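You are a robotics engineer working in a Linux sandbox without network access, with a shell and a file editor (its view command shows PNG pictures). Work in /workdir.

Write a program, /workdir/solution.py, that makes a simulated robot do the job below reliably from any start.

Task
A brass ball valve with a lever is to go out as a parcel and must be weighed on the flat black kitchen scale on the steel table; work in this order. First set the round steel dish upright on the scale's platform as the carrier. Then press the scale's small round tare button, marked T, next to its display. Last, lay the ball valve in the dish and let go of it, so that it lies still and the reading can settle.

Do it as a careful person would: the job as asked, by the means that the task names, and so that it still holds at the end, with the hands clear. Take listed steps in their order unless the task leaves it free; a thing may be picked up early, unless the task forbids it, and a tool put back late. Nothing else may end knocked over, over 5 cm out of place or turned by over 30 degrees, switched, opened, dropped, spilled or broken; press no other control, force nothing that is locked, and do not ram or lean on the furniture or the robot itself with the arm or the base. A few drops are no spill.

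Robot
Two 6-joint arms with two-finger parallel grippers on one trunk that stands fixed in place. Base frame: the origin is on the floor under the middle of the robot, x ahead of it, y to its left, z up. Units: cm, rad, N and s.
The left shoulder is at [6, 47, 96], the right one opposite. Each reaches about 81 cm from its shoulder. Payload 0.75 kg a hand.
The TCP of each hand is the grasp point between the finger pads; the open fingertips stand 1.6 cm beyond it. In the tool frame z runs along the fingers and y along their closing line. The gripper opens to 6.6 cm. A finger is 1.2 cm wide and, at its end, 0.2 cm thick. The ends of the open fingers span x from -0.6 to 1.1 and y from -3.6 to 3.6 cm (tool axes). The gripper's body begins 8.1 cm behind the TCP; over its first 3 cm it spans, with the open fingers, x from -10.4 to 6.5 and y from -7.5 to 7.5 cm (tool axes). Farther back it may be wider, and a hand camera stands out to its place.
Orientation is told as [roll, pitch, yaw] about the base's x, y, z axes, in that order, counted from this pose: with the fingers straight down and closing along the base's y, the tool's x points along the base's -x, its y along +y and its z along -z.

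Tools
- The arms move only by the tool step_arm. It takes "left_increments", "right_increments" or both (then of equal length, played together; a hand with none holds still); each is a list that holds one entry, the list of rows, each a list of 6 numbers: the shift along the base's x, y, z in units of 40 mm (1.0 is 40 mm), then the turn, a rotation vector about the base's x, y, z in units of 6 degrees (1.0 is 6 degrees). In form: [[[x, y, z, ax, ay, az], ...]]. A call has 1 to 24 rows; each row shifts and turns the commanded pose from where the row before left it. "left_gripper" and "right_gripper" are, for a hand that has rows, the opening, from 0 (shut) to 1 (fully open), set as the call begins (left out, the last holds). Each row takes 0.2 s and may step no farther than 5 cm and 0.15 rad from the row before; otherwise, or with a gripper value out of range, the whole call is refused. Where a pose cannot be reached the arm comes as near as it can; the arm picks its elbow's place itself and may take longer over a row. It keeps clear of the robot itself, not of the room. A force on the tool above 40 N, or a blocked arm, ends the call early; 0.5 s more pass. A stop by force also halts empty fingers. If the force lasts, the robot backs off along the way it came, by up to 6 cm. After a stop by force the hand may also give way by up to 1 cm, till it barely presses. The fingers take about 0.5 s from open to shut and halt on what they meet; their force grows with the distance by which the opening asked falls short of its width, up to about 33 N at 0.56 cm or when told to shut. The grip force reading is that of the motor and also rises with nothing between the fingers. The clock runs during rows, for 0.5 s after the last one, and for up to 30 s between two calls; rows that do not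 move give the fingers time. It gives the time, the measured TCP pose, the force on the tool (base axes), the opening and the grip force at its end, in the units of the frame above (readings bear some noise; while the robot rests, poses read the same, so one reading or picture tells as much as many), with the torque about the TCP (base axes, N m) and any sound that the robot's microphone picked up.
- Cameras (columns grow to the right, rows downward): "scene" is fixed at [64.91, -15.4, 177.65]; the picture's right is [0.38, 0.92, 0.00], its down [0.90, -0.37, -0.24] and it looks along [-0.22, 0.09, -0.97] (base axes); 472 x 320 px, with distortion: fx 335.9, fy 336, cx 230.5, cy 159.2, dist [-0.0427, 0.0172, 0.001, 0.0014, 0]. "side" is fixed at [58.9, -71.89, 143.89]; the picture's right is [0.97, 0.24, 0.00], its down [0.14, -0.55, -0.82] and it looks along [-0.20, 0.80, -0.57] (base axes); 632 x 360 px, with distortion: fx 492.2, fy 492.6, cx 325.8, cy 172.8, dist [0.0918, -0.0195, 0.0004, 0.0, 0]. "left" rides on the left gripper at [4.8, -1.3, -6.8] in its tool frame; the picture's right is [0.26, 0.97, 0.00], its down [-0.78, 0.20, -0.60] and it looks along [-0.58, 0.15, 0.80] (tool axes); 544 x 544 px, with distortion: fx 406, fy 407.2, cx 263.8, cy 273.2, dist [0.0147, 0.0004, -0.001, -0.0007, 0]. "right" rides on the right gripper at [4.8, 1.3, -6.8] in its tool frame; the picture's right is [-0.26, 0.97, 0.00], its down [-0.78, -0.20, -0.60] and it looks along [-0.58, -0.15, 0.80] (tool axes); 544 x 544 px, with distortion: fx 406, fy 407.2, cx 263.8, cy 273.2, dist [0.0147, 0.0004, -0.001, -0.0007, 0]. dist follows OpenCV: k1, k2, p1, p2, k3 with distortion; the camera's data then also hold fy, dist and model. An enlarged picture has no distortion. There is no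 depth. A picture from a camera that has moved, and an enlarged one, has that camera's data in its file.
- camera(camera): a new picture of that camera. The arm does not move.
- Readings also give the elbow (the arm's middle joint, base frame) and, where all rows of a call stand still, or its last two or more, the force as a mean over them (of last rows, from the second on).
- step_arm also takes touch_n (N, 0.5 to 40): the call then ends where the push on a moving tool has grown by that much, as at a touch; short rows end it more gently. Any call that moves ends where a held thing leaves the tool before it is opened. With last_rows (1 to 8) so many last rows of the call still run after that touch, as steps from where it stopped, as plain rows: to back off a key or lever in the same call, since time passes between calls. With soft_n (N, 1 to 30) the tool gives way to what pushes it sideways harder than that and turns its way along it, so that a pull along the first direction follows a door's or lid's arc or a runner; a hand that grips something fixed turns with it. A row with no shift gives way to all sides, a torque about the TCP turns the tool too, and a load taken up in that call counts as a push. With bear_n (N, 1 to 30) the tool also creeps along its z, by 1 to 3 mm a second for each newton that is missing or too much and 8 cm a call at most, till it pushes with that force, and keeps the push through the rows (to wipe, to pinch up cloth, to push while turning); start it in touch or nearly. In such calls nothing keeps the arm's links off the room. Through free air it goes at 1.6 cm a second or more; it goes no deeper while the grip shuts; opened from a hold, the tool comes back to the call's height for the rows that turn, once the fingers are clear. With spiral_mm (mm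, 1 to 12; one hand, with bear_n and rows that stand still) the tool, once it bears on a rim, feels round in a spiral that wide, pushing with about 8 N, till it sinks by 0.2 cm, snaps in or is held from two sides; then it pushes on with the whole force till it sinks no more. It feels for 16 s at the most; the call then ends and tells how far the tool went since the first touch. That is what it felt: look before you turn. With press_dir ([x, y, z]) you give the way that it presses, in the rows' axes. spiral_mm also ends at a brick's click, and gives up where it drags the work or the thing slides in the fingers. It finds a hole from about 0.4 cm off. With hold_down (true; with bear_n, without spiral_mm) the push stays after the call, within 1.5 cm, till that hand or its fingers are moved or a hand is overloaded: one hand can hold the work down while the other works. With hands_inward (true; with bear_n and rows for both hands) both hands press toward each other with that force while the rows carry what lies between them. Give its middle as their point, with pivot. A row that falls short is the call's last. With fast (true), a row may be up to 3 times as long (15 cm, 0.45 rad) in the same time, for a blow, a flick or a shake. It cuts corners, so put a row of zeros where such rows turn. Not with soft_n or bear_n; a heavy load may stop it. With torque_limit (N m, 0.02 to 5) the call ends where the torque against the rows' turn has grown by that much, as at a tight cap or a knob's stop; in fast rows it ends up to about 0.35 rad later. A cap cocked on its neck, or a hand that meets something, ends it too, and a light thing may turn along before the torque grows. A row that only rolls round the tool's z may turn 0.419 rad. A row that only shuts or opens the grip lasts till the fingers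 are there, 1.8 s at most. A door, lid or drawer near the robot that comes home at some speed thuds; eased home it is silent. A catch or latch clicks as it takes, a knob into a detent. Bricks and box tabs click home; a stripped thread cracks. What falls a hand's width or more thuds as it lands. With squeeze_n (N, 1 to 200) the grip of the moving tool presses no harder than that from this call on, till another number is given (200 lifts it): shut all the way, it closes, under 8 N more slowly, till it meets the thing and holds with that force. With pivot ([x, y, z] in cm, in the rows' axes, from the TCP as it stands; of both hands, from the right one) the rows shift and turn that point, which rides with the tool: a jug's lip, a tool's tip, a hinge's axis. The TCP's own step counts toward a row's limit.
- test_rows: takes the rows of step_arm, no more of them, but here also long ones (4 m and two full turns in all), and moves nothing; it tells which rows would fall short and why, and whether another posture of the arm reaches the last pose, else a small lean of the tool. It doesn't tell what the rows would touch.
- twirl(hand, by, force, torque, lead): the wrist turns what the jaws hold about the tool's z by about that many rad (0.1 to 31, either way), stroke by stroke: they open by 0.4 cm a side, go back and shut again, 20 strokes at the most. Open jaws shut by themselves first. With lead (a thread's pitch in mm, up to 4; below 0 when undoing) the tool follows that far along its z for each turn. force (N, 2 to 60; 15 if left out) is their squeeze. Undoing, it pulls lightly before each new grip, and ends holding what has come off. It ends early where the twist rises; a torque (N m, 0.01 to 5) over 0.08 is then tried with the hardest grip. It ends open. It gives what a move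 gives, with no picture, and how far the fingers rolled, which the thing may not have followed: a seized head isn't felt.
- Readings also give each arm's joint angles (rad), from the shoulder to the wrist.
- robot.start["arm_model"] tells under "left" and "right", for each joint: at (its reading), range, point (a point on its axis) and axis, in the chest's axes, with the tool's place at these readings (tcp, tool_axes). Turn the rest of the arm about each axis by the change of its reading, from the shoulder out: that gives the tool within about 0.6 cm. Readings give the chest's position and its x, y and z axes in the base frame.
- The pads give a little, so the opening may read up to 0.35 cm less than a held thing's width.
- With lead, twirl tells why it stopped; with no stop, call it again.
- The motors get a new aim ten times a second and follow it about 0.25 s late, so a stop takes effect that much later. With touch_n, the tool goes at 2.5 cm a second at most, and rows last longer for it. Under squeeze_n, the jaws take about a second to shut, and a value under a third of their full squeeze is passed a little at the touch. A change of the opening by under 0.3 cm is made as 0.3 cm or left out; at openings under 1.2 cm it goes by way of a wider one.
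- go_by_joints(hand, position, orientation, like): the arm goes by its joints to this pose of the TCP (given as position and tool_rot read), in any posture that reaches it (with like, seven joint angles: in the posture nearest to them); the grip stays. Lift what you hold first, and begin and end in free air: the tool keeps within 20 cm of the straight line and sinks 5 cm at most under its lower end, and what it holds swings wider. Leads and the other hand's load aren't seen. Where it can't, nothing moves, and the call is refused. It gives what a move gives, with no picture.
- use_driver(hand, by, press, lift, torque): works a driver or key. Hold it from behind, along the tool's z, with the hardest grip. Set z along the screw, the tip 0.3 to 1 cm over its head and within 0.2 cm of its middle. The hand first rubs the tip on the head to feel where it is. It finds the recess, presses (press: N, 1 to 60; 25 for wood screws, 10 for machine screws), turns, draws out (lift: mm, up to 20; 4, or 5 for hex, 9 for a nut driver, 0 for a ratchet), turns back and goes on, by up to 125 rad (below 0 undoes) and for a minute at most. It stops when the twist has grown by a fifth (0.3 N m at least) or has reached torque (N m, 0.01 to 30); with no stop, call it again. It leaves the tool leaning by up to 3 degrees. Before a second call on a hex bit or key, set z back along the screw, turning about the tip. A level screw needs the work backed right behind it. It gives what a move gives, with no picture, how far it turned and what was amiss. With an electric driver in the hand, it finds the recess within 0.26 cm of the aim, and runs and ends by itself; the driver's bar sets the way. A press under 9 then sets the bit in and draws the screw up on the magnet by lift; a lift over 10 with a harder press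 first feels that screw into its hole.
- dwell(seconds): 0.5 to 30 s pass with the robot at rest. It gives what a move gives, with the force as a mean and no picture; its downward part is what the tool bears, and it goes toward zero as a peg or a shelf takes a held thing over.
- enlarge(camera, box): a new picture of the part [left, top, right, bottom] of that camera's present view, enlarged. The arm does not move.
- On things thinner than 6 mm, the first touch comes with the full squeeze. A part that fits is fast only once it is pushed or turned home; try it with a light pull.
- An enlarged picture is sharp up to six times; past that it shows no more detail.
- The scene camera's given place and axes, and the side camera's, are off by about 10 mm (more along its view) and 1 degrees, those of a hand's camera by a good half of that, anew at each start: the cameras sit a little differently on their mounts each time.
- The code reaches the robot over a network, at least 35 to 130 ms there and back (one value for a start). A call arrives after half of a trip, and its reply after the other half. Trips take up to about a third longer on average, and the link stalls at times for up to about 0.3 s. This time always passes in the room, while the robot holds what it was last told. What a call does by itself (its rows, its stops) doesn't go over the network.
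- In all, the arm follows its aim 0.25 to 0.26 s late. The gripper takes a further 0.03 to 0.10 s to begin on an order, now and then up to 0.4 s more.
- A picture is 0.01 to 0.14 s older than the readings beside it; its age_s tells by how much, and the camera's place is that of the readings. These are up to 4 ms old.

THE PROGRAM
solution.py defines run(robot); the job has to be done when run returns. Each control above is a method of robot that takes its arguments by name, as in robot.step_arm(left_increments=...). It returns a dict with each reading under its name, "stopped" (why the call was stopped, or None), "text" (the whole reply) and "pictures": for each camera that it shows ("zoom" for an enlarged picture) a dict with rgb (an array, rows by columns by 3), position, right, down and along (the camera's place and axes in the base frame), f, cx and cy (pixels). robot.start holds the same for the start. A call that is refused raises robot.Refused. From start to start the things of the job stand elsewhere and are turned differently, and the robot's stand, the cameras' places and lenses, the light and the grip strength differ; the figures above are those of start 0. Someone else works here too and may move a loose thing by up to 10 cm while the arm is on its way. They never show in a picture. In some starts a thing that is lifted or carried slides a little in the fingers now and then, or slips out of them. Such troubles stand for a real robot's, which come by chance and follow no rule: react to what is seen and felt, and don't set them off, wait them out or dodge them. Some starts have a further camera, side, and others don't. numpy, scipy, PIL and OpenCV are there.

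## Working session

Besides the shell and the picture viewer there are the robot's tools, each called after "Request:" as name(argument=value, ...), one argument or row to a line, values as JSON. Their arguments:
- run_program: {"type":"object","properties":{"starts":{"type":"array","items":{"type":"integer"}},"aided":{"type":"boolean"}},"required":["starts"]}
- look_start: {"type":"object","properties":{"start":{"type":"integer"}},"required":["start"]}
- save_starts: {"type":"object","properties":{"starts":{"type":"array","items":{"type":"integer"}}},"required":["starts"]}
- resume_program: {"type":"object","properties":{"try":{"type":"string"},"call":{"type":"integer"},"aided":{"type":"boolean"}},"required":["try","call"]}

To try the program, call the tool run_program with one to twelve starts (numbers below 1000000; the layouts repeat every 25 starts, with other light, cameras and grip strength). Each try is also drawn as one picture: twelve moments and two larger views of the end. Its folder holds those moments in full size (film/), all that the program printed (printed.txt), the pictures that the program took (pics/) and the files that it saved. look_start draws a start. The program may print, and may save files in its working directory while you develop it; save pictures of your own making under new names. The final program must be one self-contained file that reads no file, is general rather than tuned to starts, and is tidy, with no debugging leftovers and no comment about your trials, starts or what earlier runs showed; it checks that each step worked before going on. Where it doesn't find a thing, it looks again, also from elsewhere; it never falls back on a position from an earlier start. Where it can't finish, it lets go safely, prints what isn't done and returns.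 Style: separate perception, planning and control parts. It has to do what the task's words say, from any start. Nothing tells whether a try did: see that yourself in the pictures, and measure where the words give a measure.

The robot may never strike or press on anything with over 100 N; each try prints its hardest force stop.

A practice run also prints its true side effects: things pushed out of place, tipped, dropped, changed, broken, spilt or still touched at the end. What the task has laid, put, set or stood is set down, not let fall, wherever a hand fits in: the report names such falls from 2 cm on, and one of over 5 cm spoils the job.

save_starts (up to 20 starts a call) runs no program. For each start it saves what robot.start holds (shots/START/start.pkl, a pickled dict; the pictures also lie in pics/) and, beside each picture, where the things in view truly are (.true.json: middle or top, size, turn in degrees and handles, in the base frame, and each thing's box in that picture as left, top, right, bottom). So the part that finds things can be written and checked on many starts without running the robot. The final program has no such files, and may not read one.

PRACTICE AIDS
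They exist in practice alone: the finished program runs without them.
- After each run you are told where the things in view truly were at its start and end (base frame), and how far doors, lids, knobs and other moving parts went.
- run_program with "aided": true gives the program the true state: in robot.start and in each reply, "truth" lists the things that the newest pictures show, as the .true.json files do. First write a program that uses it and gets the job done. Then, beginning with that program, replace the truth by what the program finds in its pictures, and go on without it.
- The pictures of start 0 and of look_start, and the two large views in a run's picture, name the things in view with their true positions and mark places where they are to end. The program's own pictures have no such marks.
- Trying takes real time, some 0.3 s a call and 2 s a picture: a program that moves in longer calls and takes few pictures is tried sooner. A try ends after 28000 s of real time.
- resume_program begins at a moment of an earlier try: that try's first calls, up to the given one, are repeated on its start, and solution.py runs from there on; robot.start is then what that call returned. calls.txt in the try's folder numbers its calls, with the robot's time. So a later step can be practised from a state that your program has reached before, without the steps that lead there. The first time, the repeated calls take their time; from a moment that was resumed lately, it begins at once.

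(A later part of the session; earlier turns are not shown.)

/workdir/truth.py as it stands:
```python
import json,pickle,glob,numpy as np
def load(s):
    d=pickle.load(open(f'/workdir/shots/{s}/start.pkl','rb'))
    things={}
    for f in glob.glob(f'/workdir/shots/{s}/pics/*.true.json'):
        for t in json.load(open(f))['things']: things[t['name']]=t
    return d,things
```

View /workdir/v/p.png

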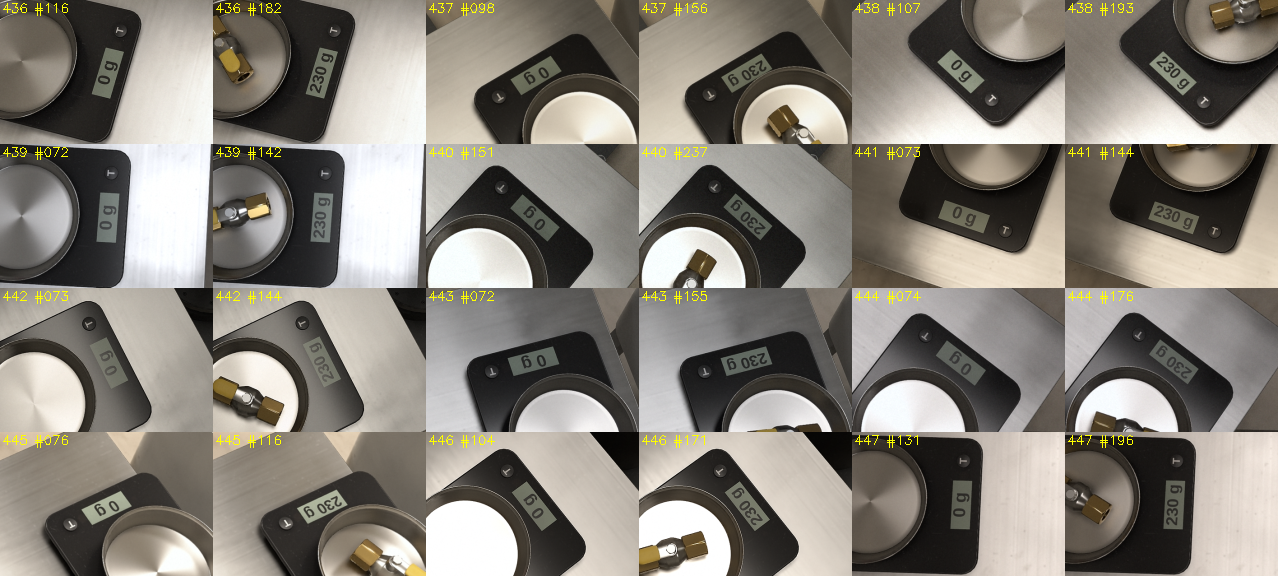

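View /workdir/runs/043_start437/film.png

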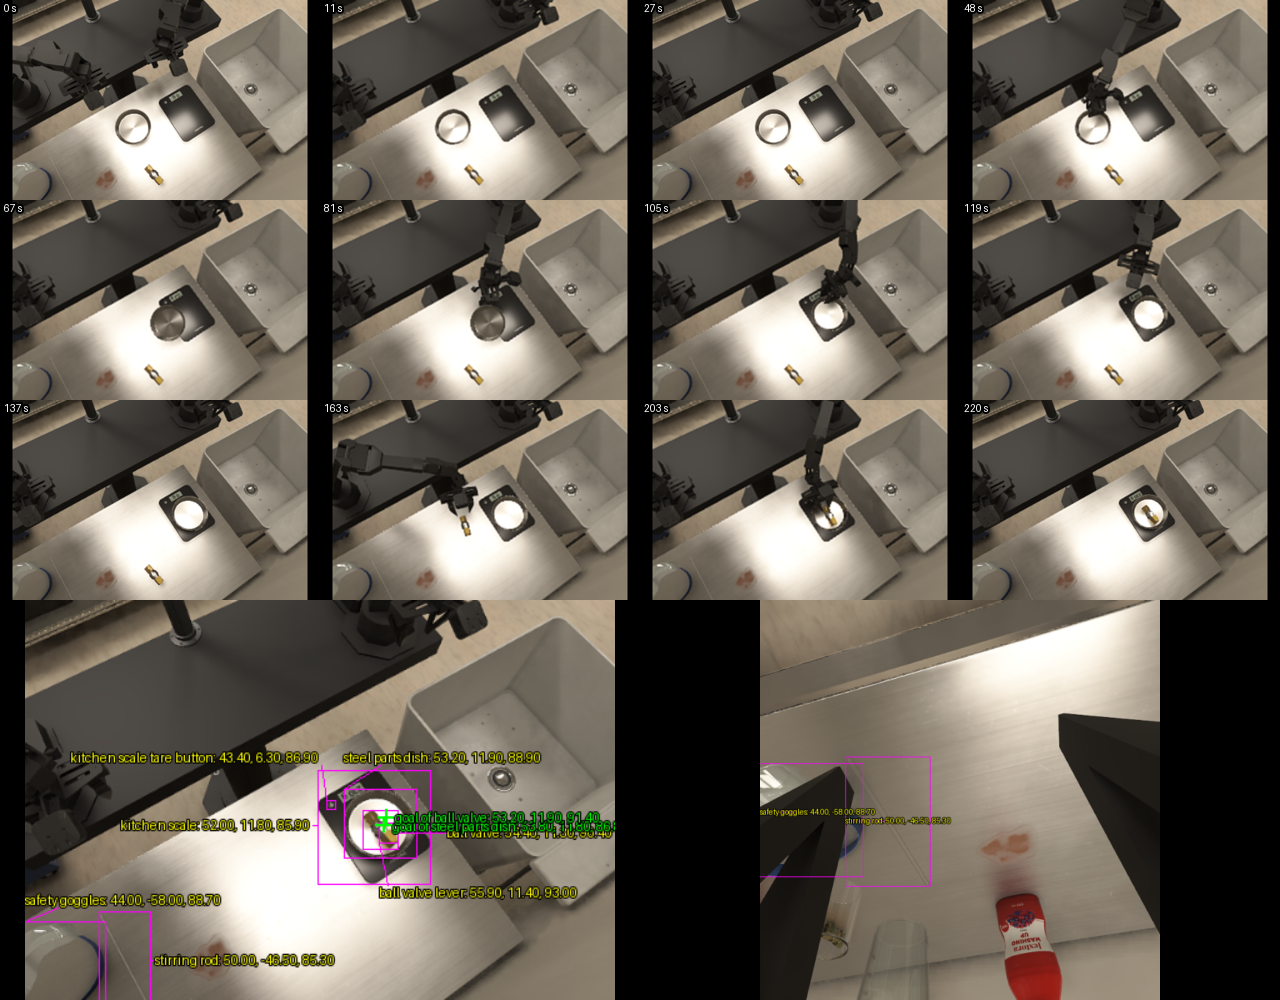

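Request:
run_program(
  starts=[448,15849,27188,31407,46221,58003,162018,273611,388804,495022,731113,866623],
)

```text
start 448: the program ran to its end; ended at 943 s after 424 calls; force stops 0; side effects: none; picture: runs/044_start448/film.png
truly, at the start (base frame, cm): steel parts dish middle [44.4, -14.6, 87.1], turned 34.0 degrees; kitchen scale pan top [59.2, 18.0, 86.8], turned -90.0 degrees; kitchen scale tare button middle [48.8, 12.5, 86.9], slid to -0.0 (shut 0.0, open 0.2); ball valve middle [65.4, 3.3, 87.2], turned -120.0 degrees; kitchen scale middle [57.4, 18.0, 85.9], turned -90.0 degrees; stirring rod middle [50.0, -36.5, 85.3], turned 4.0 degrees; ball valve lever middle [64.6, 2.0, 89.8], turned to 0.0 degrees (shut 90.0, open 0.0); safety goggles middle [44.0, -48.0, 88.7], turned -70.0 degrees
truly, at the end (base frame, cm): steel parts dish middle [59.3, 18.1, 88.9], turned 37.0 degrees; kitchen scale pan top [59.2, 18.0, 86.8], turned -90.0 degrees; kitchen scale tare button middle [48.8, 12.5, 86.9], slid to -0.0 (shut 0.0, open 0.2); ball valve middle [69.3, 5.5, 87.2], turned 175.0 degrees; safety goggles middle [44.0, -48.0, 88.7], turned -70.0 degrees; stirring rod middle [50.0, -36.5, 85.3], turned 4.0 degrees; kitchen scale middle [57.4, 18.0, 85.9], turned -90.0 degrees; lab beaker middle [59.8, -50.0, 89.7], turned 0.0 degrees
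truly, parts that move: kitchen scale tare button slides from 0 (shut) to 2 (open) mm: -0 at the start, -0 to 2 on the way, -0 at the end; ball valve lever turns from 90 (shut) to 0 (open) degrees: 0 at the start, 0 to 0 on the way, 0 at the end
Setback: the dish is not where it was seen
Setback: no hand can take the valve where it is
Setback: no hand can take the valve where it is
Setback: no hand can take the valve where it is
Setback: no hand can take the valve where it is
Setback: no hand can take the valve where it is
Setback: no hand can take the valve where it is
Setback: no hand can take the valve where it is
Setback: no hand can take the valve where it is
Setback: no hand can take the valve where it is
Setback: no hand can take the valve where it is
Setback: no hand can take the valve where it is
Setback: no hand can take the valve where it is
Setback: no hand can take the valve where it is
Setback: no hand can take the valve where it is
Setback: no hand can take the valve where it is
Not done: laying the valve in the dish

start 15849: the program ran to its end; ended at 196 s after 116 calls; force stops 0; side effects: none; picture: runs/044_start15849/film.png
truly, at the start (base frame, cm): steel parts dish middle [45.6, -23.8, 87.1], turned -82.0 degrees; kitchen scale pan top [53.8, 2.5, 86.8], turned -90.0 degrees; kitchen scale tare button middle [43.4, -3.0, 86.9], slid to -0.0 (shut 0.0, open 0.2); ball valve middle [71.8, -30.9, 87.2], turned -52.0 degrees; kitchen scale middle [52.0, 2.5, 85.9], turned -90.0 degrees; stirring rod middle [50.0, -56.5, 85.3], turned 4.0 degrees; washing-up liquid middle [72.0, -41.5, 96.2], turned -90.0 degrees; ball valve lever middle [72.7, -32.1, 89.8], turned to 0.0 degrees (shut 90.0, open 0.0); safety goggles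 middle [44.0, -68.0, 88.7], turned -70.0 degrees
truly, at the end (base frame, cm): steel parts dish middle [54.2, 2.9, 88.9], turned -34.0 degrees; kitchen scale pan top [53.8, 2.5, 86.8], turned -90.0 degrees; kitchen scale tare button middle [43.4, -3.0, 86.9], slid to -0.0 (shut 0.0, open 0.2); ball valve middle [55.4, 3.8, 90.4], turned 39.0 degrees; stirring rod middle [50.0, -56.5, 85.3], turned 4.0 degrees; ball valve lever middle [56.6, 4.7, 93.0], turned to 0.0 degrees (shut 90.0, open 0.0); safety goggles middle [44.0, -68.0, 88.7], turned -70.0 degrees
truly, parts that move: kitchen scale tare button slides from 0 (shut) to 2 (open) mm: -0 at the start, -0 to 2 on the way, -0 at the end; ball valve lever turns from 90 (shut) to 0 (open) degrees: 0 at the start, 0 to 0 on the way, 0 at the end
Done: the valve lies in the dish on the tared scale.

start 27188: the program ran to its end; ended at 302 s after 181 calls; force stops 0; side effects: none; picture: runs/044_start27188/film.png
truly, at the start (base frame, cm): steel parts dish middle [48.1, -18.5, 87.1], turned 87.0 degrees; kitchen scale pan top [59.9, 8.0, 86.8], turned -90.0 degrees; kitchen scale tare button middle [49.5, 2.5, 86.9], slid to -0.0 (shut 0.0, open 0.2); ball valve middle [75.3, -17.5, 87.2], turned 83.0 degrees; kitchen scale middle [58.1, 8.0, 85.9], turned -90.0 degrees; stirring rod middle [50.0, -46.5, 85.3], turned 4.0 degrees
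truly, at the end (base frame, cm): steel parts dish middle [60.3, 6.9, 88.9], turned 85.0 degrees; kitchen scale pan top [59.9, 8.0, 86.8], turned -90.0 degrees; kitchen scale tare button middle [49.5, 2.5, 86.9], slid to -0.0 (shut 0.0, open 0.2); ball valve middle [60.4, 6.8, 90.4], turned -30.0 degrees; stirring rod middle [50.0, -46.5, 85.3], turned 4.0 degrees; safety goggles middle [44.0, -58.0, 88.7], turned -70.0 degrees
truly, parts that move: kitchen scale tare button slides from 0 (shut) to 2 (open) mm: -0 at the start, -0 to 2 on the way, -0 at the end; ball valve lever turns from 90 (shut) to 0 (open) degrees: 0 at the start, 0 to 0 on the way, 0 at the end
Setback: the left arm was held up: stopped in row 1 (left hand): the held thing left the tool; the commanded pose is now the measured one
Done: the valve lies in the dish on the tared scale.

start 31407: the program ran to its end; ended at 401 s after 222 calls; force stops 0; side effects: none; picture: runs/044_start31407/film.png
truly, at the start (base frame, cm): steel parts dish middle [43.7, -15.1, 87.1], turned -55.0 degrees; kitchen scale pan top [53.8, 8.9, 86.8], turned -90.0 degrees; kitchen scale tare button middle [43.4, 3.4, 86.9], slid to -0.0 (shut 0.0, open 0.2); ball valve middle [67.8, -7.7, 87.2], turned 125.0 degrees; kitchen scale middle [52.0, 8.9, 85.9], turned -90.0 degrees; ball valve lever middle [66.9, -6.5, 89.8], turned to 0.0 degrees (shut 90.0, open 0.0); washing-up liquid middle [72.0, -35.1, 96.2], turned -90.0 degrees; stirring rod middle [50.0, -56.5, 85.3], turned 4.0 degrees
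truly, at the end (base frame, cm): steel parts dish middle [53.8, 8.6, 88.9], turned -54.0 degrees; kitchen scale pan top [53.8, 8.9, 86.8], turned -90.0 degrees; kitchen scale tare button middle [43.4, 3.4, 86.9], slid to -0.0 (shut 0.0, open 0.2); ball valve middle [54.6, 9.6, 89.8], turned -9.0 degrees; ball valve lever middle [56.5, 11.8, 89.1], turned to 0.0 degrees (shut 90.0, open 0.0); stirring rod middle [50.0, -56.5, 85.3], turned 4.0 degrees; kitchen scale middle [52.0, 8.9, 85.9], turned -90.0 degrees; safety goggles middle [44.0, -68.0, 88.7], turned -70.0 degrees
truly, parts that move: kitchen scale tare button slides from 0 (shut) to 2 (open) mm: -0 at the start, -0 to 2 on the way, -0 at the end; ball valve lever turns from 90 (shut) to 0 (open) degrees: 0 at the start, 0 to 0 on the way, 0 at the end
Setback: the left arm was held up: stopped in row 8 (left hand): the held thing left the tool; the commanded pose is now the measured one
Setback: the left arm was held up: stopped in row 8 (left hand): the held thing left the tool; the commanded pose is now the measured one
Done: the valve lies in the dish on the tared scale.

start 46221: the program ran to its end; ended at 391 s after 172 calls; force stops 0; side effects: none; picture: runs/044_start46221/film.png
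truly, at the start (base frame, cm): steel parts dish middle [40.6, -18.4, 87.1], turned 99.0 degrees; kitchen scale pan top [53.8, 7.4, 86.8], turned -90.0 degrees; kitchen scale tare button middle [43.4, 1.9, 86.9], slid to -0.0 (shut 0.0, open 0.2); ball valve middle [66.2, -8.5, 87.2], turned -12.0 degrees; kitchen scale middle [52.0, 7.4, 85.9], turned -90.0 degrees; stirring rod middle [50.0, -41.5, 85.3], turned 4.0 degrees; safety goggles middle [44.0, -53.0, 88.7], turned -70.0 degrees
truly, at the end (base frame, cm): steel parts dish middle [53.9, 7.1, 88.9], turned 127.0 degrees; kitchen scale pan top [53.8, 7.4, 86.8], turned -90.0 degrees; kitchen scale tare button middle [43.4, 1.9, 86.9], slid to -0.0 (shut 0.0, open 0.2); ball valve middle [74.7, -7.6, 87.2], turned -24.0 degrees; safety goggles middle [44.0, -53.0, 88.7], turned -70.0 degrees; stirring rod middle [50.0, -41.5, 85.3], turned 4.0 degrees; kitchen scale middle [52.0, 7.4, 85.9], turned -90.0 degrees; lab beaker middle [59.8, -55.0, 89.7], turned 0.0 degrees
truly, parts that move: kitchen scale tare button slides from 0 (shut) to 2 (open) mm: -0 at the start, -0 to 2 on the way, -0 at the end; ball valve lever turns from 90 (shut) to 0 (open) degrees: 0 at the start, 0 to 0 on the way, 0 at the end
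Setback: the valve is not where it was seen
Setback: the fingers did not shut on the valve as they should
Setback: no hand can take the valve where it is
Setback: no hand can take the valve where it is
Setback: no hand can take the valve where it is
Setback: no hand can take the valve where it is
Setback: no hand can take the valve where it is
Setback: no hand can take the valve where it is
Setback: no hand can take the valve where it is
Setback: no hand can take the valve where it is
Setback: no hand can take the valve where it is
Setback: no hand can take the valve where it is
Setback: no hand can take the valve where it is
Setback: no hand can take the valve where it is
Setback: no hand can take the valve where it is
Setback: no hand can take the valve where it is
Not done: laying the valve in the dish

start 58003: the program ran to its end; ended at 311 s after 191 calls; force stops 0; side effects: none; picture: runs/044_start58003/film.png
truly, at the start (base frame, cm): steel parts dish middle [41.3, -21.8, 87.1], turned -22.0 degrees; kitchen scale pan top [58.8, 8.0, 86.8], turned -90.0 degrees; kitchen scale tare button middle [48.4, 2.5, 86.9], slid to -0.0 (shut 0.0, open 0.2); ball valve middle [75.0, -17.4, 87.2], turned 46.0 degrees; kitchen scale middle [57.0, 8.0, 85.9], turned -90.0 degrees; stirring rod middle [50.0, -46.5, 85.3], turned 4.0 degrees
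truly, at the end (base frame, cm): steel parts dish middle [59.3, 8.2, 88.9], turned 25.0 degrees; kitchen scale pan top [58.8, 8.0, 86.8], turned -90.0 degrees; kitchen scale tare button middle [48.4, 2.5, 86.9], slid to -0.0 (shut 0.0, open 0.2); ball valve middle [60.5, 7.5, 90.4], turned -30.0 degrees; stirring rod middle [50.0, -46.5, 85.3], turned 4.0 degrees; safety goggles middle [44.0, -58.0, 88.7], turned -70.0 degrees; kitchen scale middle [57.0, 8.0, 85.9], turned -90.0 degrees
truly, parts that move: kitchen scale tare button slides from 0 (shut) to 2 (open) mm: -0 at the start, -0 to 2 on the way, -0 at the end; ball valve lever turns from 90 (shut) to 0 (open) degrees: 0 at the start, 0 to 0 on the way, 0 at the end
Setback: the dish is not where it was seen
Setback: the right arm was held up: stopped in row 7 (right hand): the held thing left the tool; the commanded pose is now the measured one
Setback: the right arm was held up: stopped in row 6 (right hand): the held thing left the tool; the commanded pose is now the measured one
Done: the valve lies in the dish on the tared scale.

start 162018: the program ran to its end; ended at 228 s after 132 calls; force stops 0; side effects: none; picture: runs/044_start162018/film.png
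truly, at the start (base frame, cm): steel parts dish middle [39.8, -4.8, 87.1], turned 93.0 degrees; kitchen scale pan top [53.8, 28.6, 86.8], turned -90.0 degrees; kitchen scale tare button middle [43.4, 23.1, 86.9], slid to -0.0 (shut 0.0, open 0.2); ball valve middle [62.6, -5.3, 87.2], turned 162.0 degrees; kitchen scale middle [52.0, 28.6, 85.9], turned -90.0 degrees; ball valve lever middle [61.2, -4.8, 89.8], turned to 0.0 degrees (shut 90.0, open 0.0); stirring rod middle [50.0, -31.5, 85.3], turned 4.0 degrees; safety goggles middle [44.0, -43.0, 88.7], turned -70.0 degrees; washing-up liquid middle [72.0, -15.4, 96.2], turned -90.0 degrees
truly, at the end (base frame, cm): steel parts dish middle [54.4, 28.9, 88.9], turned 134.0 degrees; kitchen scale pan top [53.8, 28.6, 86.8], turned -90.0 degrees; kitchen scale tare button middle [43.4, 23.1, 86.9], slid to -0.0 (shut 0.0, open 0.2); ball valve middle [54.4, 29.0, 90.4], turned -58.0 degrees; safety goggles middle [44.0, -43.0, 88.7], turned -70.0 degrees; ball valve lever middle [55.2, 27.7, 93.0], turned to 0.0 degrees (shut 90.0, open 0.0); stirring rod middle [50.0, -31.5, 85.3], turned 4.0 degrees; kitchen scale middle [52.0, 28.6, 85.9], turned -90.0 degrees; lab beaker middle [59.8, -45.0, 89.7], turned 0.0 degrees; copper elbow middle [46.0, -65.0, 86.2], turned -160.0 degrees
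truly, parts that move: kitchen scale tare button slides from 0 (shut) to 2 (open) mm: -0 at the start, -0 to 2 on the way, -0 at the end; ball valve lever turns from 90 (shut) to 0 (open) degrees: 0 at the start, 0 to 0 on the way, 0 at the end
Done: the valve lies in the dish on the tared scale.

start 273611: the program ran to its end; ended at 249 s after 147 calls; force stops 0; side effects: none; picture: runs/044_start273611/film.png
truly, at the start (base frame, cm): steel parts dish middle [42.5, -14.9, 87.1], turned -161.0 degrees; kitchen scale pan top [64.8, 8.0, 86.8], turned -90.0 degrees; kitchen scale tare button middle [54.4, 2.5, 86.9], slid to -0.0 (shut 0.0, open 0.2); ball valve middle [60.3, -15.5, 87.2], turned 102.0 degrees; kitchen scale middle [63.0, 8.0, 85.9], turned -90.0 degrees; ball valve lever middle [60.0, -14.0, 89.8], turned to 0.0 degrees (shut 90.0, open 0.0); stirring rod middle [50.0, -46.5, 85.3], turned 4.0 degrees
truly, at the end (base frame, cm): steel parts dish middle [66.1, 8.4, 88.9], turned -139.0 degrees; kitchen scale pan top [64.8, 8.0, 86.8], turned -90.0 degrees; kitchen scale tare button middle [54.4, 2.5, 86.9], slid to -0.0 (shut 0.0, open 0.2); ball valve middle [66.9, 7.9, 90.4], turned -30.0 degrees; stirring rod middle [50.0, -46.5, 85.3], turned 4.0 degrees; safety goggles middle [44.0, -58.0, 88.7], turned -70.0 degrees
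truly, parts that move: kitchen scale tare button slides from 0 (shut) to 2 (open) mm: -0 at the start, -0 to 2 on the way, -0 at the end; ball valve lever turns from 90 (shut) to 0 (open) degrees: 0 at the start, 0 to 0 on the way, 0 at the end
Done: the valve lies in the dish on the tared scale.

start 388804: the program ran to its end; ended at 263 s after 154 calls; force stops 0; side effects: none; picture: runs/044_start388804/film.png
truly, at the start (base frame, cm): steel parts dish middle [41.6, -22.7, 87.1], turned -38.0 degrees; kitchen scale pan top [53.8, 11.2, 86.8], turned -90.0 degrees; kitchen scale tare button middle [43.4, 5.7, 86.9], slid to -0.0 (shut 0.0, open 0.2); ball valve middle [58.4, -30.0, 87.2], turned -1.0 degrees; kitchen scale middle [52.0, 11.2, 85.9], turned -90.0 degrees; stirring rod middle [50.0, -36.5, 85.3], turned 4.0 degrees; ball valve lever middle [59.9, -30.0, 89.8], turned to 0.0 degrees (shut 90.0, open 0.0); safety goggles middle [44.0, -48.0, 88.7], turned -70.0 degrees
truly, at the end (base frame, cm): steel parts dish middle [54.5, 11.7, 88.9], turned 1.0 degrees; kitchen scale pan top [53.8, 11.2, 86.8], turned -90.0 degrees; kitchen scale tare button middle [43.4, 5.7, 86.9], slid to -0.0 (shut 0.0, open 0.2); ball valve middle [55.8, 11.5, 90.4], turned -1.0 degrees; safety goggles middle [44.0, -48.0, 88.7], turned -70.0 degrees; stirring rod middle [50.0, -36.5, 85.3], turned 4.0 degrees; ball valve lever middle [57.3, 11.5, 93.0], turned to 0.0 degrees (shut 90.0, open 0.0); kitchen scale middle [52.0, 11.2, 85.9], turned -90.0 degrees; lab beaker middle [59.8, -50.0, 89.7], turned 0.0 degrees
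truly, parts that move: kitchen scale tare button slides from 0 (shut) to 2 (open) mm: -0 at the start, -0 to 2 on the way, -0 at the end; ball valve lever turns from 90 (shut) to 0 (open) degrees: 0 at the start, 0 to 0 on the way, 0 at the end
Setback: the dish is not where it was seen
Done: the valve lies in the dish on the tared scale.

start 495022: the program ran to its end; ended at 319 s after 190 calls; force stops 0; side effects: none; picture: runs/044_start495022/film.png
truly, at the start (base frame, cm): steel parts dish middle [39.7, -17.1, 87.1], turned -120.0 degrees; kitchen scale pan top [61.6, 8.0, 86.8], turned -90.0 degrees; kitchen scale tare button middle [51.2, 2.5, 86.9], slid to -0.0 (shut 0.0, open 0.2); ball valve middle [68.3, -10.3, 87.2], turned 0.0 degrees; kitchen scale middle [59.8, 8.0, 85.9], turned -90.0 degrees; stirring rod middle [50.0, -46.5, 85.3], turned 4.0 degrees; ball valve lever middle [69.8, -10.3, 89.8], turned to 0.0 degrees (shut 90.0, open 0.0)
truly, at the end (base frame, cm): steel parts dish middle [61.5, 7.6, 88.9], turned -78.0 degrees; kitchen scale pan top [61.6, 8.0, 86.8], turned -90.0 degrees; kitchen scale tare button middle [51.2, 2.5, 86.9], slid to -0.0 (shut 0.0, open 0.2); ball valve middle [62.6, 6.9, 90.4], turned -29.0 degrees; stirring rod middle [50.0, -46.5, 85.3], turned 4.0 degrees; safety goggles middle [44.0, -58.0, 88.7], turned -70.0 degrees
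truly, parts that move: kitchen scale tare button slides from 0 (shut) to 2 (open) mm: -0 at the start, -0 to 2 on the way, -0 at the end; ball valve lever turns from 90 (shut) to 0 (open) degrees: 0 at the start, 0 to 0 on the way, 0 at the end
Setback: the right arm was held up: stopped in row 6 (right hand): the held thing left the tool; the commanded pose is now the measured one
Setback: the right arm was held up: stopped in row 6 (right hand): the held thing left the tool; the commanded pose is now the measured one
Setback: the left arm was held up: stopped in row 8 (left hand): the held thing left the tool; the commanded pose is now the measured one
Done: the valve lies in the dish on the tared scale.

start 731113: the program ran to its end; ended at 284 s after 171 calls; force stops 0; side effects: none; picture: runs/044_start731113/film.png
truly, at the start (base frame, cm): steel parts dish middle [48.1, -18.5, 87.1], turned 87.0 degrees; kitchen scale pan top [59.9, 8.0, 86.8], turned -90.0 degrees; kitchen scale tare button middle [49.5, 2.5, 86.9], slid to -0.0 (shut 0.0, open 0.2); ball valve middle [75.3, -17.5, 87.2], turned 83.0 degrees; stirring rod middle [50.0, -46.5, 85.3], turned 4.0 degrees; kitchen scale middle [58.1, 8.0, 85.9], turned -90.0 degrees; safety goggles middle [44.0, -58.0, 88.7], turned -70.0 degrees; ball valve lever middle [75.5, -16.0, 89.8], turned to 0.0 degrees (shut 90.0, open 0.0)
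truly, at the end (base frame, cm): steel parts dish middle [60.1, 7.6, 88.9], turned 128.0 degrees; kitchen scale pan top [59.9, 8.0, 86.8], turned -90.0 degrees; kitchen scale tare button middle [49.5, 2.5, 86.9], slid to -0.0 (shut 0.0, open 0.2); ball valve middle [61.5, 7.2, 90.4], turned -28.0 degrees; stirring rod middle [50.0, -46.5, 85.3], turned 4.0 degrees; safety goggles middle [44.0, -58.0, 88.7], turned -70.0 degrees
truly, parts that move: kitchen scale tare button slides from 0 (shut) to 2 (open) mm: -0 at the start, -0 to 2 on the way, -0 at the end; ball valve lever turns from 90 (shut) to 0 (open) degrees: 0 at the start, 0 to 0 on the way, 0 at the end
Setback: the dish is not where it was seen
Done: the valve lies in the dish on the tared scale.

start 866623: the program ran to its end; ended at 349 s after 153 calls; force stops 0; side effects: none; picture: runs/044_start866623/film.png
truly, at the start (base frame, cm): steel parts dish middle [44.4, -14.6, 87.1], turned 34.0 degrees; kitchen scale pan top [59.2, 18.0, 86.8], turned -90.0 degrees; kitchen scale tare button middle [48.8, 12.5, 86.9], slid to -0.0 (shut 0.0, open 0.2); ball valve middle [65.4, 3.3, 87.2], turned -120.0 degrees; kitchen scale middle [57.4, 18.0, 85.9], turned -90.0 degrees; stirring rod middle [50.0, -36.5, 85.3], turned 4.0 degrees; ball valve lever middle [64.6, 2.0, 89.8], turned to 0.0 degrees (shut 90.0, open 0.0); safety goggles middle [44.0, -48.0, 88.7], turned -70.0 degrees
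truly, at the end (base frame, cm): steel parts dish middle [59.0, 17.5, 88.9], turned 68.0 degrees; kitchen scale pan top [59.2, 18.0, 86.8], turned -90.0 degrees; kitchen scale tare button middle [48.8, 12.5, 86.9], slid to -0.0 (shut 0.0, open 0.2); ball valve middle [72.7, -0.1, 87.2], turned -140.0 degrees; safety goggles middle [44.0, -48.0, 88.7], turned -70.0 degrees; stirring rod middle [50.0, -36.5, 85.3], turned 4.0 degrees; kitchen scale middle [57.4, 18.0, 85.9], turned -90.0 degrees; lab beaker middle [59.8, -50.0, 89.7], turned 0.0 degrees
truly, parts that move: kitchen scale tare button slides from 0 (shut) to 2 (open) mm: -0 at the start, -0 to 2 on the way, -0 at the end; ball valve lever turns from 90 (shut) to 0 (open) degrees: 0 at the start, 0 to 0 on the way, 0 at the end
Setback: the valve is not where it was seen
Setback: no hand can take the valve where it is
Setback: no hand can take the valve where it is
Setback: no hand can take the valve where it is
Setback: no hand can take the valve where it is
Setback: no hand can take the valve where it is
Setback: no hand can take the valve where it is
Setback: no hand can take the valve where it is
Setback: no hand can take the valve where it is
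Setback: no hand can take the valve where it is
Setback: no hand can take the valve where it is
Setback: no hand can take the valve where it is
Setback: no hand can take the valve where it is
Setback: no hand can take the valve where it is
Setback: no hand can take the valve where it is
Setback: no hand can take the valve where it is
Not done: laying the valve in the dish
```

```bash
cd /workdir
cat dev/lib.py; cat dev/t_mc.py; cat dev/pics.py; cat dev/sights.py; cat dev/tail.py | head -120
```

```text
import sys,pickle,time,glob,os
sys.path.insert(0,'/workdir')
from mont import mont
from truth import load
for _f in sorted(glob.glob('/workdir/src/*.py')): exec(compile(open(_f).read(),_f,'exec'))
np.set_printoptions(precision=2,suppress=True,linewidth=200)
def rpose(r,h):
    T=shift(*r[h+'_position']); T[:3,:3]=Rotation.from_euler('xyz',r[h+'_tool_rot']).as_matrix(); return T@turn('y',np.pi)
def draw(view,outline,s,im=None,col=(0,255,0),z=1):
    if im is None: im=cv2.resize((view.rgb[...,::-1]*(0.6+0.4*view.clear[...,None])).astype(np.uint8),None,fx=z,fy=z,interpolation=cv2.INTER_CUBIC)
    u,_=outline.project(view,view.relative(s.pose,np.r_[s.camera_turn,np.zeros(5)]))
    for p in u: cv2.circle(im,tuple((((p+.5)*z-.5)*16).clip(-1e5,1e5).astype(int).tolist()),12,col,-1,cv2.LINE_AA,4)
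    return im
def log(r): return pickle.load(open((glob.glob(f'/workdir/runs/{r}/log.pkl') or glob.glob(f'/workdir/runs/{r}*/log.pkl'))[0],'rb'))
def truth(x,n): 
    for t in x.get('truth',[]): 
        if t['name']==n: return t
_cal={}
def logview(r,i,st,L=None):
    L=L or log(r); d,T=load(st); x=L[i][1]; k,p=list(x['pictures'].items())[0]; v=View(p)
    if k in HANDS:
        if (st,k) not in _cal:
            w=View(d['pictures'][k]); P=rpose(d,k)
            f=finger_outline(d[k+'_gripper_width']).fit(w,P,spreads(.4*DEG,.6,.6),samples=6000,tolerance=.3)
            _cal[st,k]=inverse(f.pose)@twisted(w.pose,f.camera_turn)
        P=rpose(x['state'],k); v.pivot=origin(P); v.pose=P@_cal[st,k]
        for f in finger_corners(x['state'][k+'_gripper_width'],(0,5.5)): v.cover(apply(P,f.reshape(-1,3)))
    for t in x.get('truth',[]): T[t['name']]=t
    return v,T
def drawvalve(v,f,im=None,z=1,crop=True):
    if im is None: im=cv2.resize((v.rgb[...,::-1]*(0.6+0.4*v.clear[...,None])).astype(np.uint8),None,fx=z,fy=z,interpolation=cv2.INTER_CUBIC)
    M=v.relative(f.pose,np.r_[f.camera_turn,np.zeros(5)])
    for P,t in VALVE_PARTS:
        h=cv2.convexHull((((v.pinhole(apply(M,P))+.5)*z-.5)*16).clip(-1e5,1e5).astype(np.int32)); cv2.polylines(im,[h],True,(0,255,0) if t else (255,128,0),1,cv2.LINE_AA,4)
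    if crop:
        u=(v.pinhole(origin(M))*z).astype(int); r=int(7*z*v.focal[0]/M[2,3]); 
        c=im[max(0,u[1]-r):max(0,u[1]+r),max(0,u[0]-r):max(0,u[0]+r)]
        if c.size: im=c
    return im
def rollof(T): return np.arctan2(T[2,1],T[2,2])
def runview(L,n):
    """The view of call n as the program saw it, the world before it, and the truth."""
    x=L[n-1][1]; k,p=list(x['pictures'].items())[0]; v=View(p); cam=x['args']['camera']
    if cam in HANDS:
        P=twisted(rpose(x['state'],cam),x['skew'][cam]); v.pose=P@x['mounts'][cam]; v.pivot=origin(P)
        for f in finger_corners(x['state'][cam+'_gripper_width'],(0,5.5)): v=v.covered(apply(P,f.reshape(-1,3)))
    else: v.pose=x['fixed'][cam]@v.pose; v.pivot=origin(v.pose)
    T={}
    for _,y in L[:n]:
        for t in y.get('truth',[]): T[t['name']]=t
    return v,World(**x['world']),T,cam
import os; os.environ['OMP_NUM_THREADS']=os.environ['OPENBLAS_NUM_THREADS']='1'
src=open('/workdir/dev/t_plan.py').read().split("if __name__")[0]; exec(src)
from multiprocessing import Pool
def case(k):
    rng=np.random.default_rng(k); s=k%25; d,T=load(s); w=true_world(T); A=arms(); name=NAME
    for _ in range(200):
        a=rng.uniform(0,2*np.pi); r=rng.uniform(5,10)
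        p=shift(r*np.cos(a),r*np.sin(a),0)@getattr(w,name)@turn('z',rng.uniform(-.4,.4))
        balls,rad=thing_balls(name); pts=apply(p,balls); o=replace(w.without(name),table=-np.inf)
        room=(np.minimum(o.gap_to_supports(pts),o.gap_to_things(pts))-rad).min()
        far=min(distance(p,shift(*x.shoulder)) for x in A.values())
        if room>1.0 and far<FAR and p[0,3]>36: break
    setattr(w,name,p); w.prove_top(); out=[]
    ok=simulate(w,A,say=lambda *a: out.append(' '.join(map(str,a))))
    return k,ok,'%s far %.1f room %.1f'%(ps(p),far,room),out
NAME=sys.argv[1]; FAR=float(sys.argv[2])
import io,contextlib
def quiet(k):
    with contextlib.redirect_stdout(io.StringIO()): return case(k)
if __name__=='__main__':
    ks=range(*map(int,sys.argv[3].split('-'))) if '-' in sys.argv[3] else list(map(int,sys.argv[3:]))
    n=0;bad=0;steps=[]
    with Pool(os.cpu_count()) as P:
        for k,ok,txt,out in P.imap(quiet,ks):
            n+=1; steps.append(len(out))
            if not ok or len(out)>6: bad+=not ok; print(k,'layout',k%25,ok,txt,'|',len(out),out[-1][:60],flush=True)
    print(n,'cases',bad,'bad; steps',np.bincount(steps))
import sys,glob,cv2,os
sys.path.insert(0,'/workdir')
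from mont import mont
r=sys.argv[1]; pat=sys.argv[2:] 
fs=sorted(glob.glob(f'/workdir/runs/{r}*/pics/*.png'))
fs=[f for f in fs if not os.path.basename(f).startswith('000') and (not pat or any(p in os.path.basename(f) for p in pat))]
n=len(fs); cols=2 if n<=4 else 3 if n<=9 else 4 if n<=12 else 5
w=1500//cols
cv2.imwrite('/workdir/v/p.png',mont([cv2.imread(f) for f in fs],cols,w,w,[os.path.basename(f)[:-4] for f in fs]))
import sys,glob,re,numpy as np
from collections import defaultdict
E=defaultdict(list)
for r in sys.argv[1:]:
  for f in sorted(glob.glob(f'/workdir/runs/{r}*/trace.txt')):
    for l in open(f):
        m=re.match(r'\[(\d+) \d+s\]\s+sight\((\w+), view, (\w+)(.*?)\) -> (None|Sighting\(\[(.*?)\].*?score ([\d.]+)\)).*true \[(.*?)\]',l)
        if not m or int(m[1])<13: continue
        key=(m[2],'hand' if m[3]=='True' else 'fixed')
        if m[5]=='None': E[key].append(np.nan); print('miss',f.split('/')[-2],m[1],key); continue
        p=np.array(m[6].split(),float); t=np.array(m[8].split(','),float); e=np.linalg.norm((p-t)[:2]); E[key].append(e)
        if e>1.6: print('far',f.split('/')[-2],m[1],key,p,t,m[7])
for k,v in E.items(): print(k,len(v),'miss',np.isnan(v).sum(),np.nanpercentile(v,[50,90,100]).round(2))


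# ---- development tail
import pickle, time, traceback, functools
np.set_printoptions(precision=2, suppress=True, linewidth=200)
_LOG = []
_OUT = open('trace.txt', 'w')
import builtins
def print(*a, **k):
    builtins.print(*a, file=_OUT, flush=True)
    if not str(a[0]).startswith('['): builtins.print(*a)
_TRUTH = {}
class _Spy:
    def __init__(s, robot):
        s.r = robot; s.start = robot.start; s.Refused = robot.Refused; s.state = robot.start; s.n = 0
        for t in robot.start.get('truth', []): _TRUTH[t['name']] = t
    def __getattr__(s, name):
        f = getattr(s.r, name)
        def call(**k):
            r = f(**k); s.n += 1
            if 'left_position' in r: s.state = r
            for t in r.get('truth', []): _TRUTH[t['name']] = t
            job = _JOB[0] if _JOB else None
            _LOG.append((name, dict(r, args=k, n=s.n, state={a: b for a, b in s.state.items() if a not in ('pictures', 'truth')},
                skew=job and {h: a.skew.copy() for h, a in job.arms.items()}, mounts=job and dict(job.scout.eyes.mounts), fixed=job and dict(job.scout.eyes.fixed), load=job and job.load and vars(job.load[1]), world=job and dict(vars(job.world)), aim=job and {h: a.aim.copy() for h, a in job.arms.items()})))
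            if 'out of reach' in r.get('text', ''): print('   !! out of reach at call', s.n)
            if r.get('stopped'): print('[ !! stopped at call', s.n, r['stopped'][:90], 'stretch', ['%.1f' % a.stretch(a.measured()) for a in job.arms.values()])
            if r.get('heard'): print('   !! heard', s.n, r['heard'])
            return r
        return call
_JOB = []
def _ps(T):
    return 'None' if T is None else '%s yaw %.0f tilt %.0f' % (origin(T), heading(T) / DEG, np.arccos(np.clip(abs(T[2, 2]), 0, 1)) / DEG)
_NAMES = {'valve': 'ball valve', 'dish': 'steel parts dish', 'scale': 'kitchen scale', 'bottle': 'washing-up liquid'}
def _ts(name):
    t = _TRUTH.get(_NAMES.get(name))
    return '' if not t else '| true %s yaw %s tilt %s' % (t.get('centre'), t.get('yaw'), t.get('tilt'))
def _fmt(a):
    if isinstance(a, Arm): return a.hand
    if isinstance(a, Grip): return 'Grip(%s at %s lean %.0f askew %.0f open %.1f)' % (a.name, origin(a.take), np.arccos(-a.take[2, 2]) / DEG, rotation_between(a.hold, a.take)[2] / DEG, a.opening)
    if isinstance(a, Transfer): return 'Transfer(%s %s to %s final %s cost %.1f)' % (a.hand, _fmt(a.grip), _ps(a.place), a.final, a.cost)
    if isinstance(a, Spin): return 'Spin(%s %s -> %s lean %.0f cost %.1f)' % (a.hand, origin(a.path[1] @ inverse(FINGERTIP)), origin(a.path[-1] @ inverse(FINGERTIP)), np.arccos(-a.path[0][2, 2]) / DEG, a.cost)
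    if isinstance(a, Sighting): return 'Sighting(%s cam %s score %.2f)' % (_ps(a.pose), a.camera_turn / DEG, a.score)
    if isinstance(a, np.ndarray) and a.shape == (4, 4): return _ps(a)
    if isinstance(a, (list, tuple)) or isinstance(a, np.ndarray) and a.ndim == 3: return '%d..' % len(a) + _fmt(a[-1])
    if isinstance(a, View): return 'view'
    if isinstance(a, float): return '%.2f' % a
    return str(a)[:90]
def _trace(cls, name, before=False, extra=None):
    f = getattr(cls, name, None)
    if f is None: return
    @functools.wraps(f)
    def g(self, *a, **k):
        spy = _JOB[0].robot
        if before: print('[%d %.0fs] > %s(%s)' % (spy.n, spy.state['clock'], name, ', '.join(map(_fmt, a))))
        t = time.process_time()
        try: r = f(self, *a, **k)
        except Setback:
            if not before: print('[%d %.0fs]   %s(%s) RAISED %s' % (spy.n, spy.state['clock'], name, ', '.join(map(_fmt, a)), _ts(a[0]) if a and isinstance(a[0], str) else ''))
            raise
        if not before: print('[%d %.0fs]   %s(%s) -> %s (%.1fs) %s' % (spy.n, spy.state['clock'], name, ', '.join(map(_fmt, a)), _fmt(r), time.process_time() - t, extra(self, a, r) if extra else ''))
        return r
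    setattr(cls, name, g)
for _n in ('survey', 'calibrate', 'search', 'inspect'): _trace(Scout, _n, True)
for _n in ('take', 'put', 'tare', 'spin', 'set_down'): _trace(Job, _n, True)
_trace(Scout, 'sight', extra=lambda s, a, r: _ts(a[0]))
_trace(Scout, 'note_bottle', extra=lambda s, a, r: _ps(s.world.bottle) + _ts('bottle') + ' skew ' + str({h: x.skew / DEG for h, x in s.arms.items()}))
_ph = plan_handling
def plan_handling(arms, world, name, *a):
    t = time.process_time(); spy = _JOB[0].robot
    try: r = _ph(arms, world, name, *a)
    except Setback:
        print('[%d %.0fs]   plan_handling(%s) RAISED' % (spy.n, spy.state['clock'], name)); raise
    print('[%d %.0fs]   plan_handling(%s %s) -> %s (%.1fs)' % (spy.n, spy.state['clock'], name, a, _fmt(r), time.process_time() - t))
    return r
_trace(Scout, 'display_is_zero')
_trace(Scout, 'follow', extra=lambda s, a, r: _ps(getattr(s.world, a[0])) + _ts(a[0]))
_trace(Arm, 'move', extra=lambda s, a, r: '%s err %s F %s w %.2f' % (s.hand, origin(s.pose()) - origin(a[0][-1]), s.state[s.hand + '_contact_force'], s.width()) + (_ts(_JOB[0].load[1].name) if _JOB[0].load else ''))
_trace(Arm, 'feel_down', extra=lambda s, a, r: '%s F %s w %.2f' % (_ps(s.pose()), s.state[s.hand + '_contact_force'], s.width()))
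_so = Arm.set_opening
def _set_opening(s, o):
    n = s.robot.n; _so(s, o)
    if s.robot.n > n: print('[%d]   opening %s %.1f w %.2f %s' % (s.robot.n, s.hand, o, s.width(), _ts(_JOB[0].load[1].name) if _JOB[0].load else ''))
Arm.set_opening = _set_opening
_EXTRA_
def run(robot):
    spy = _Spy(robot)
    try:
        job = Job(spy); _JOB.append(job); job.run()
    except Exception:
        print(traceback.format_exc())
    finally:
        print('calls', spy.n, 'clock', spy.state['clock'], 'stops', sum(bool(x.get('stopped')) for _, x in _LOG))
        _OUT.close(); pickle.dump(_LOG, open('log.pkl', 'wb'))
```

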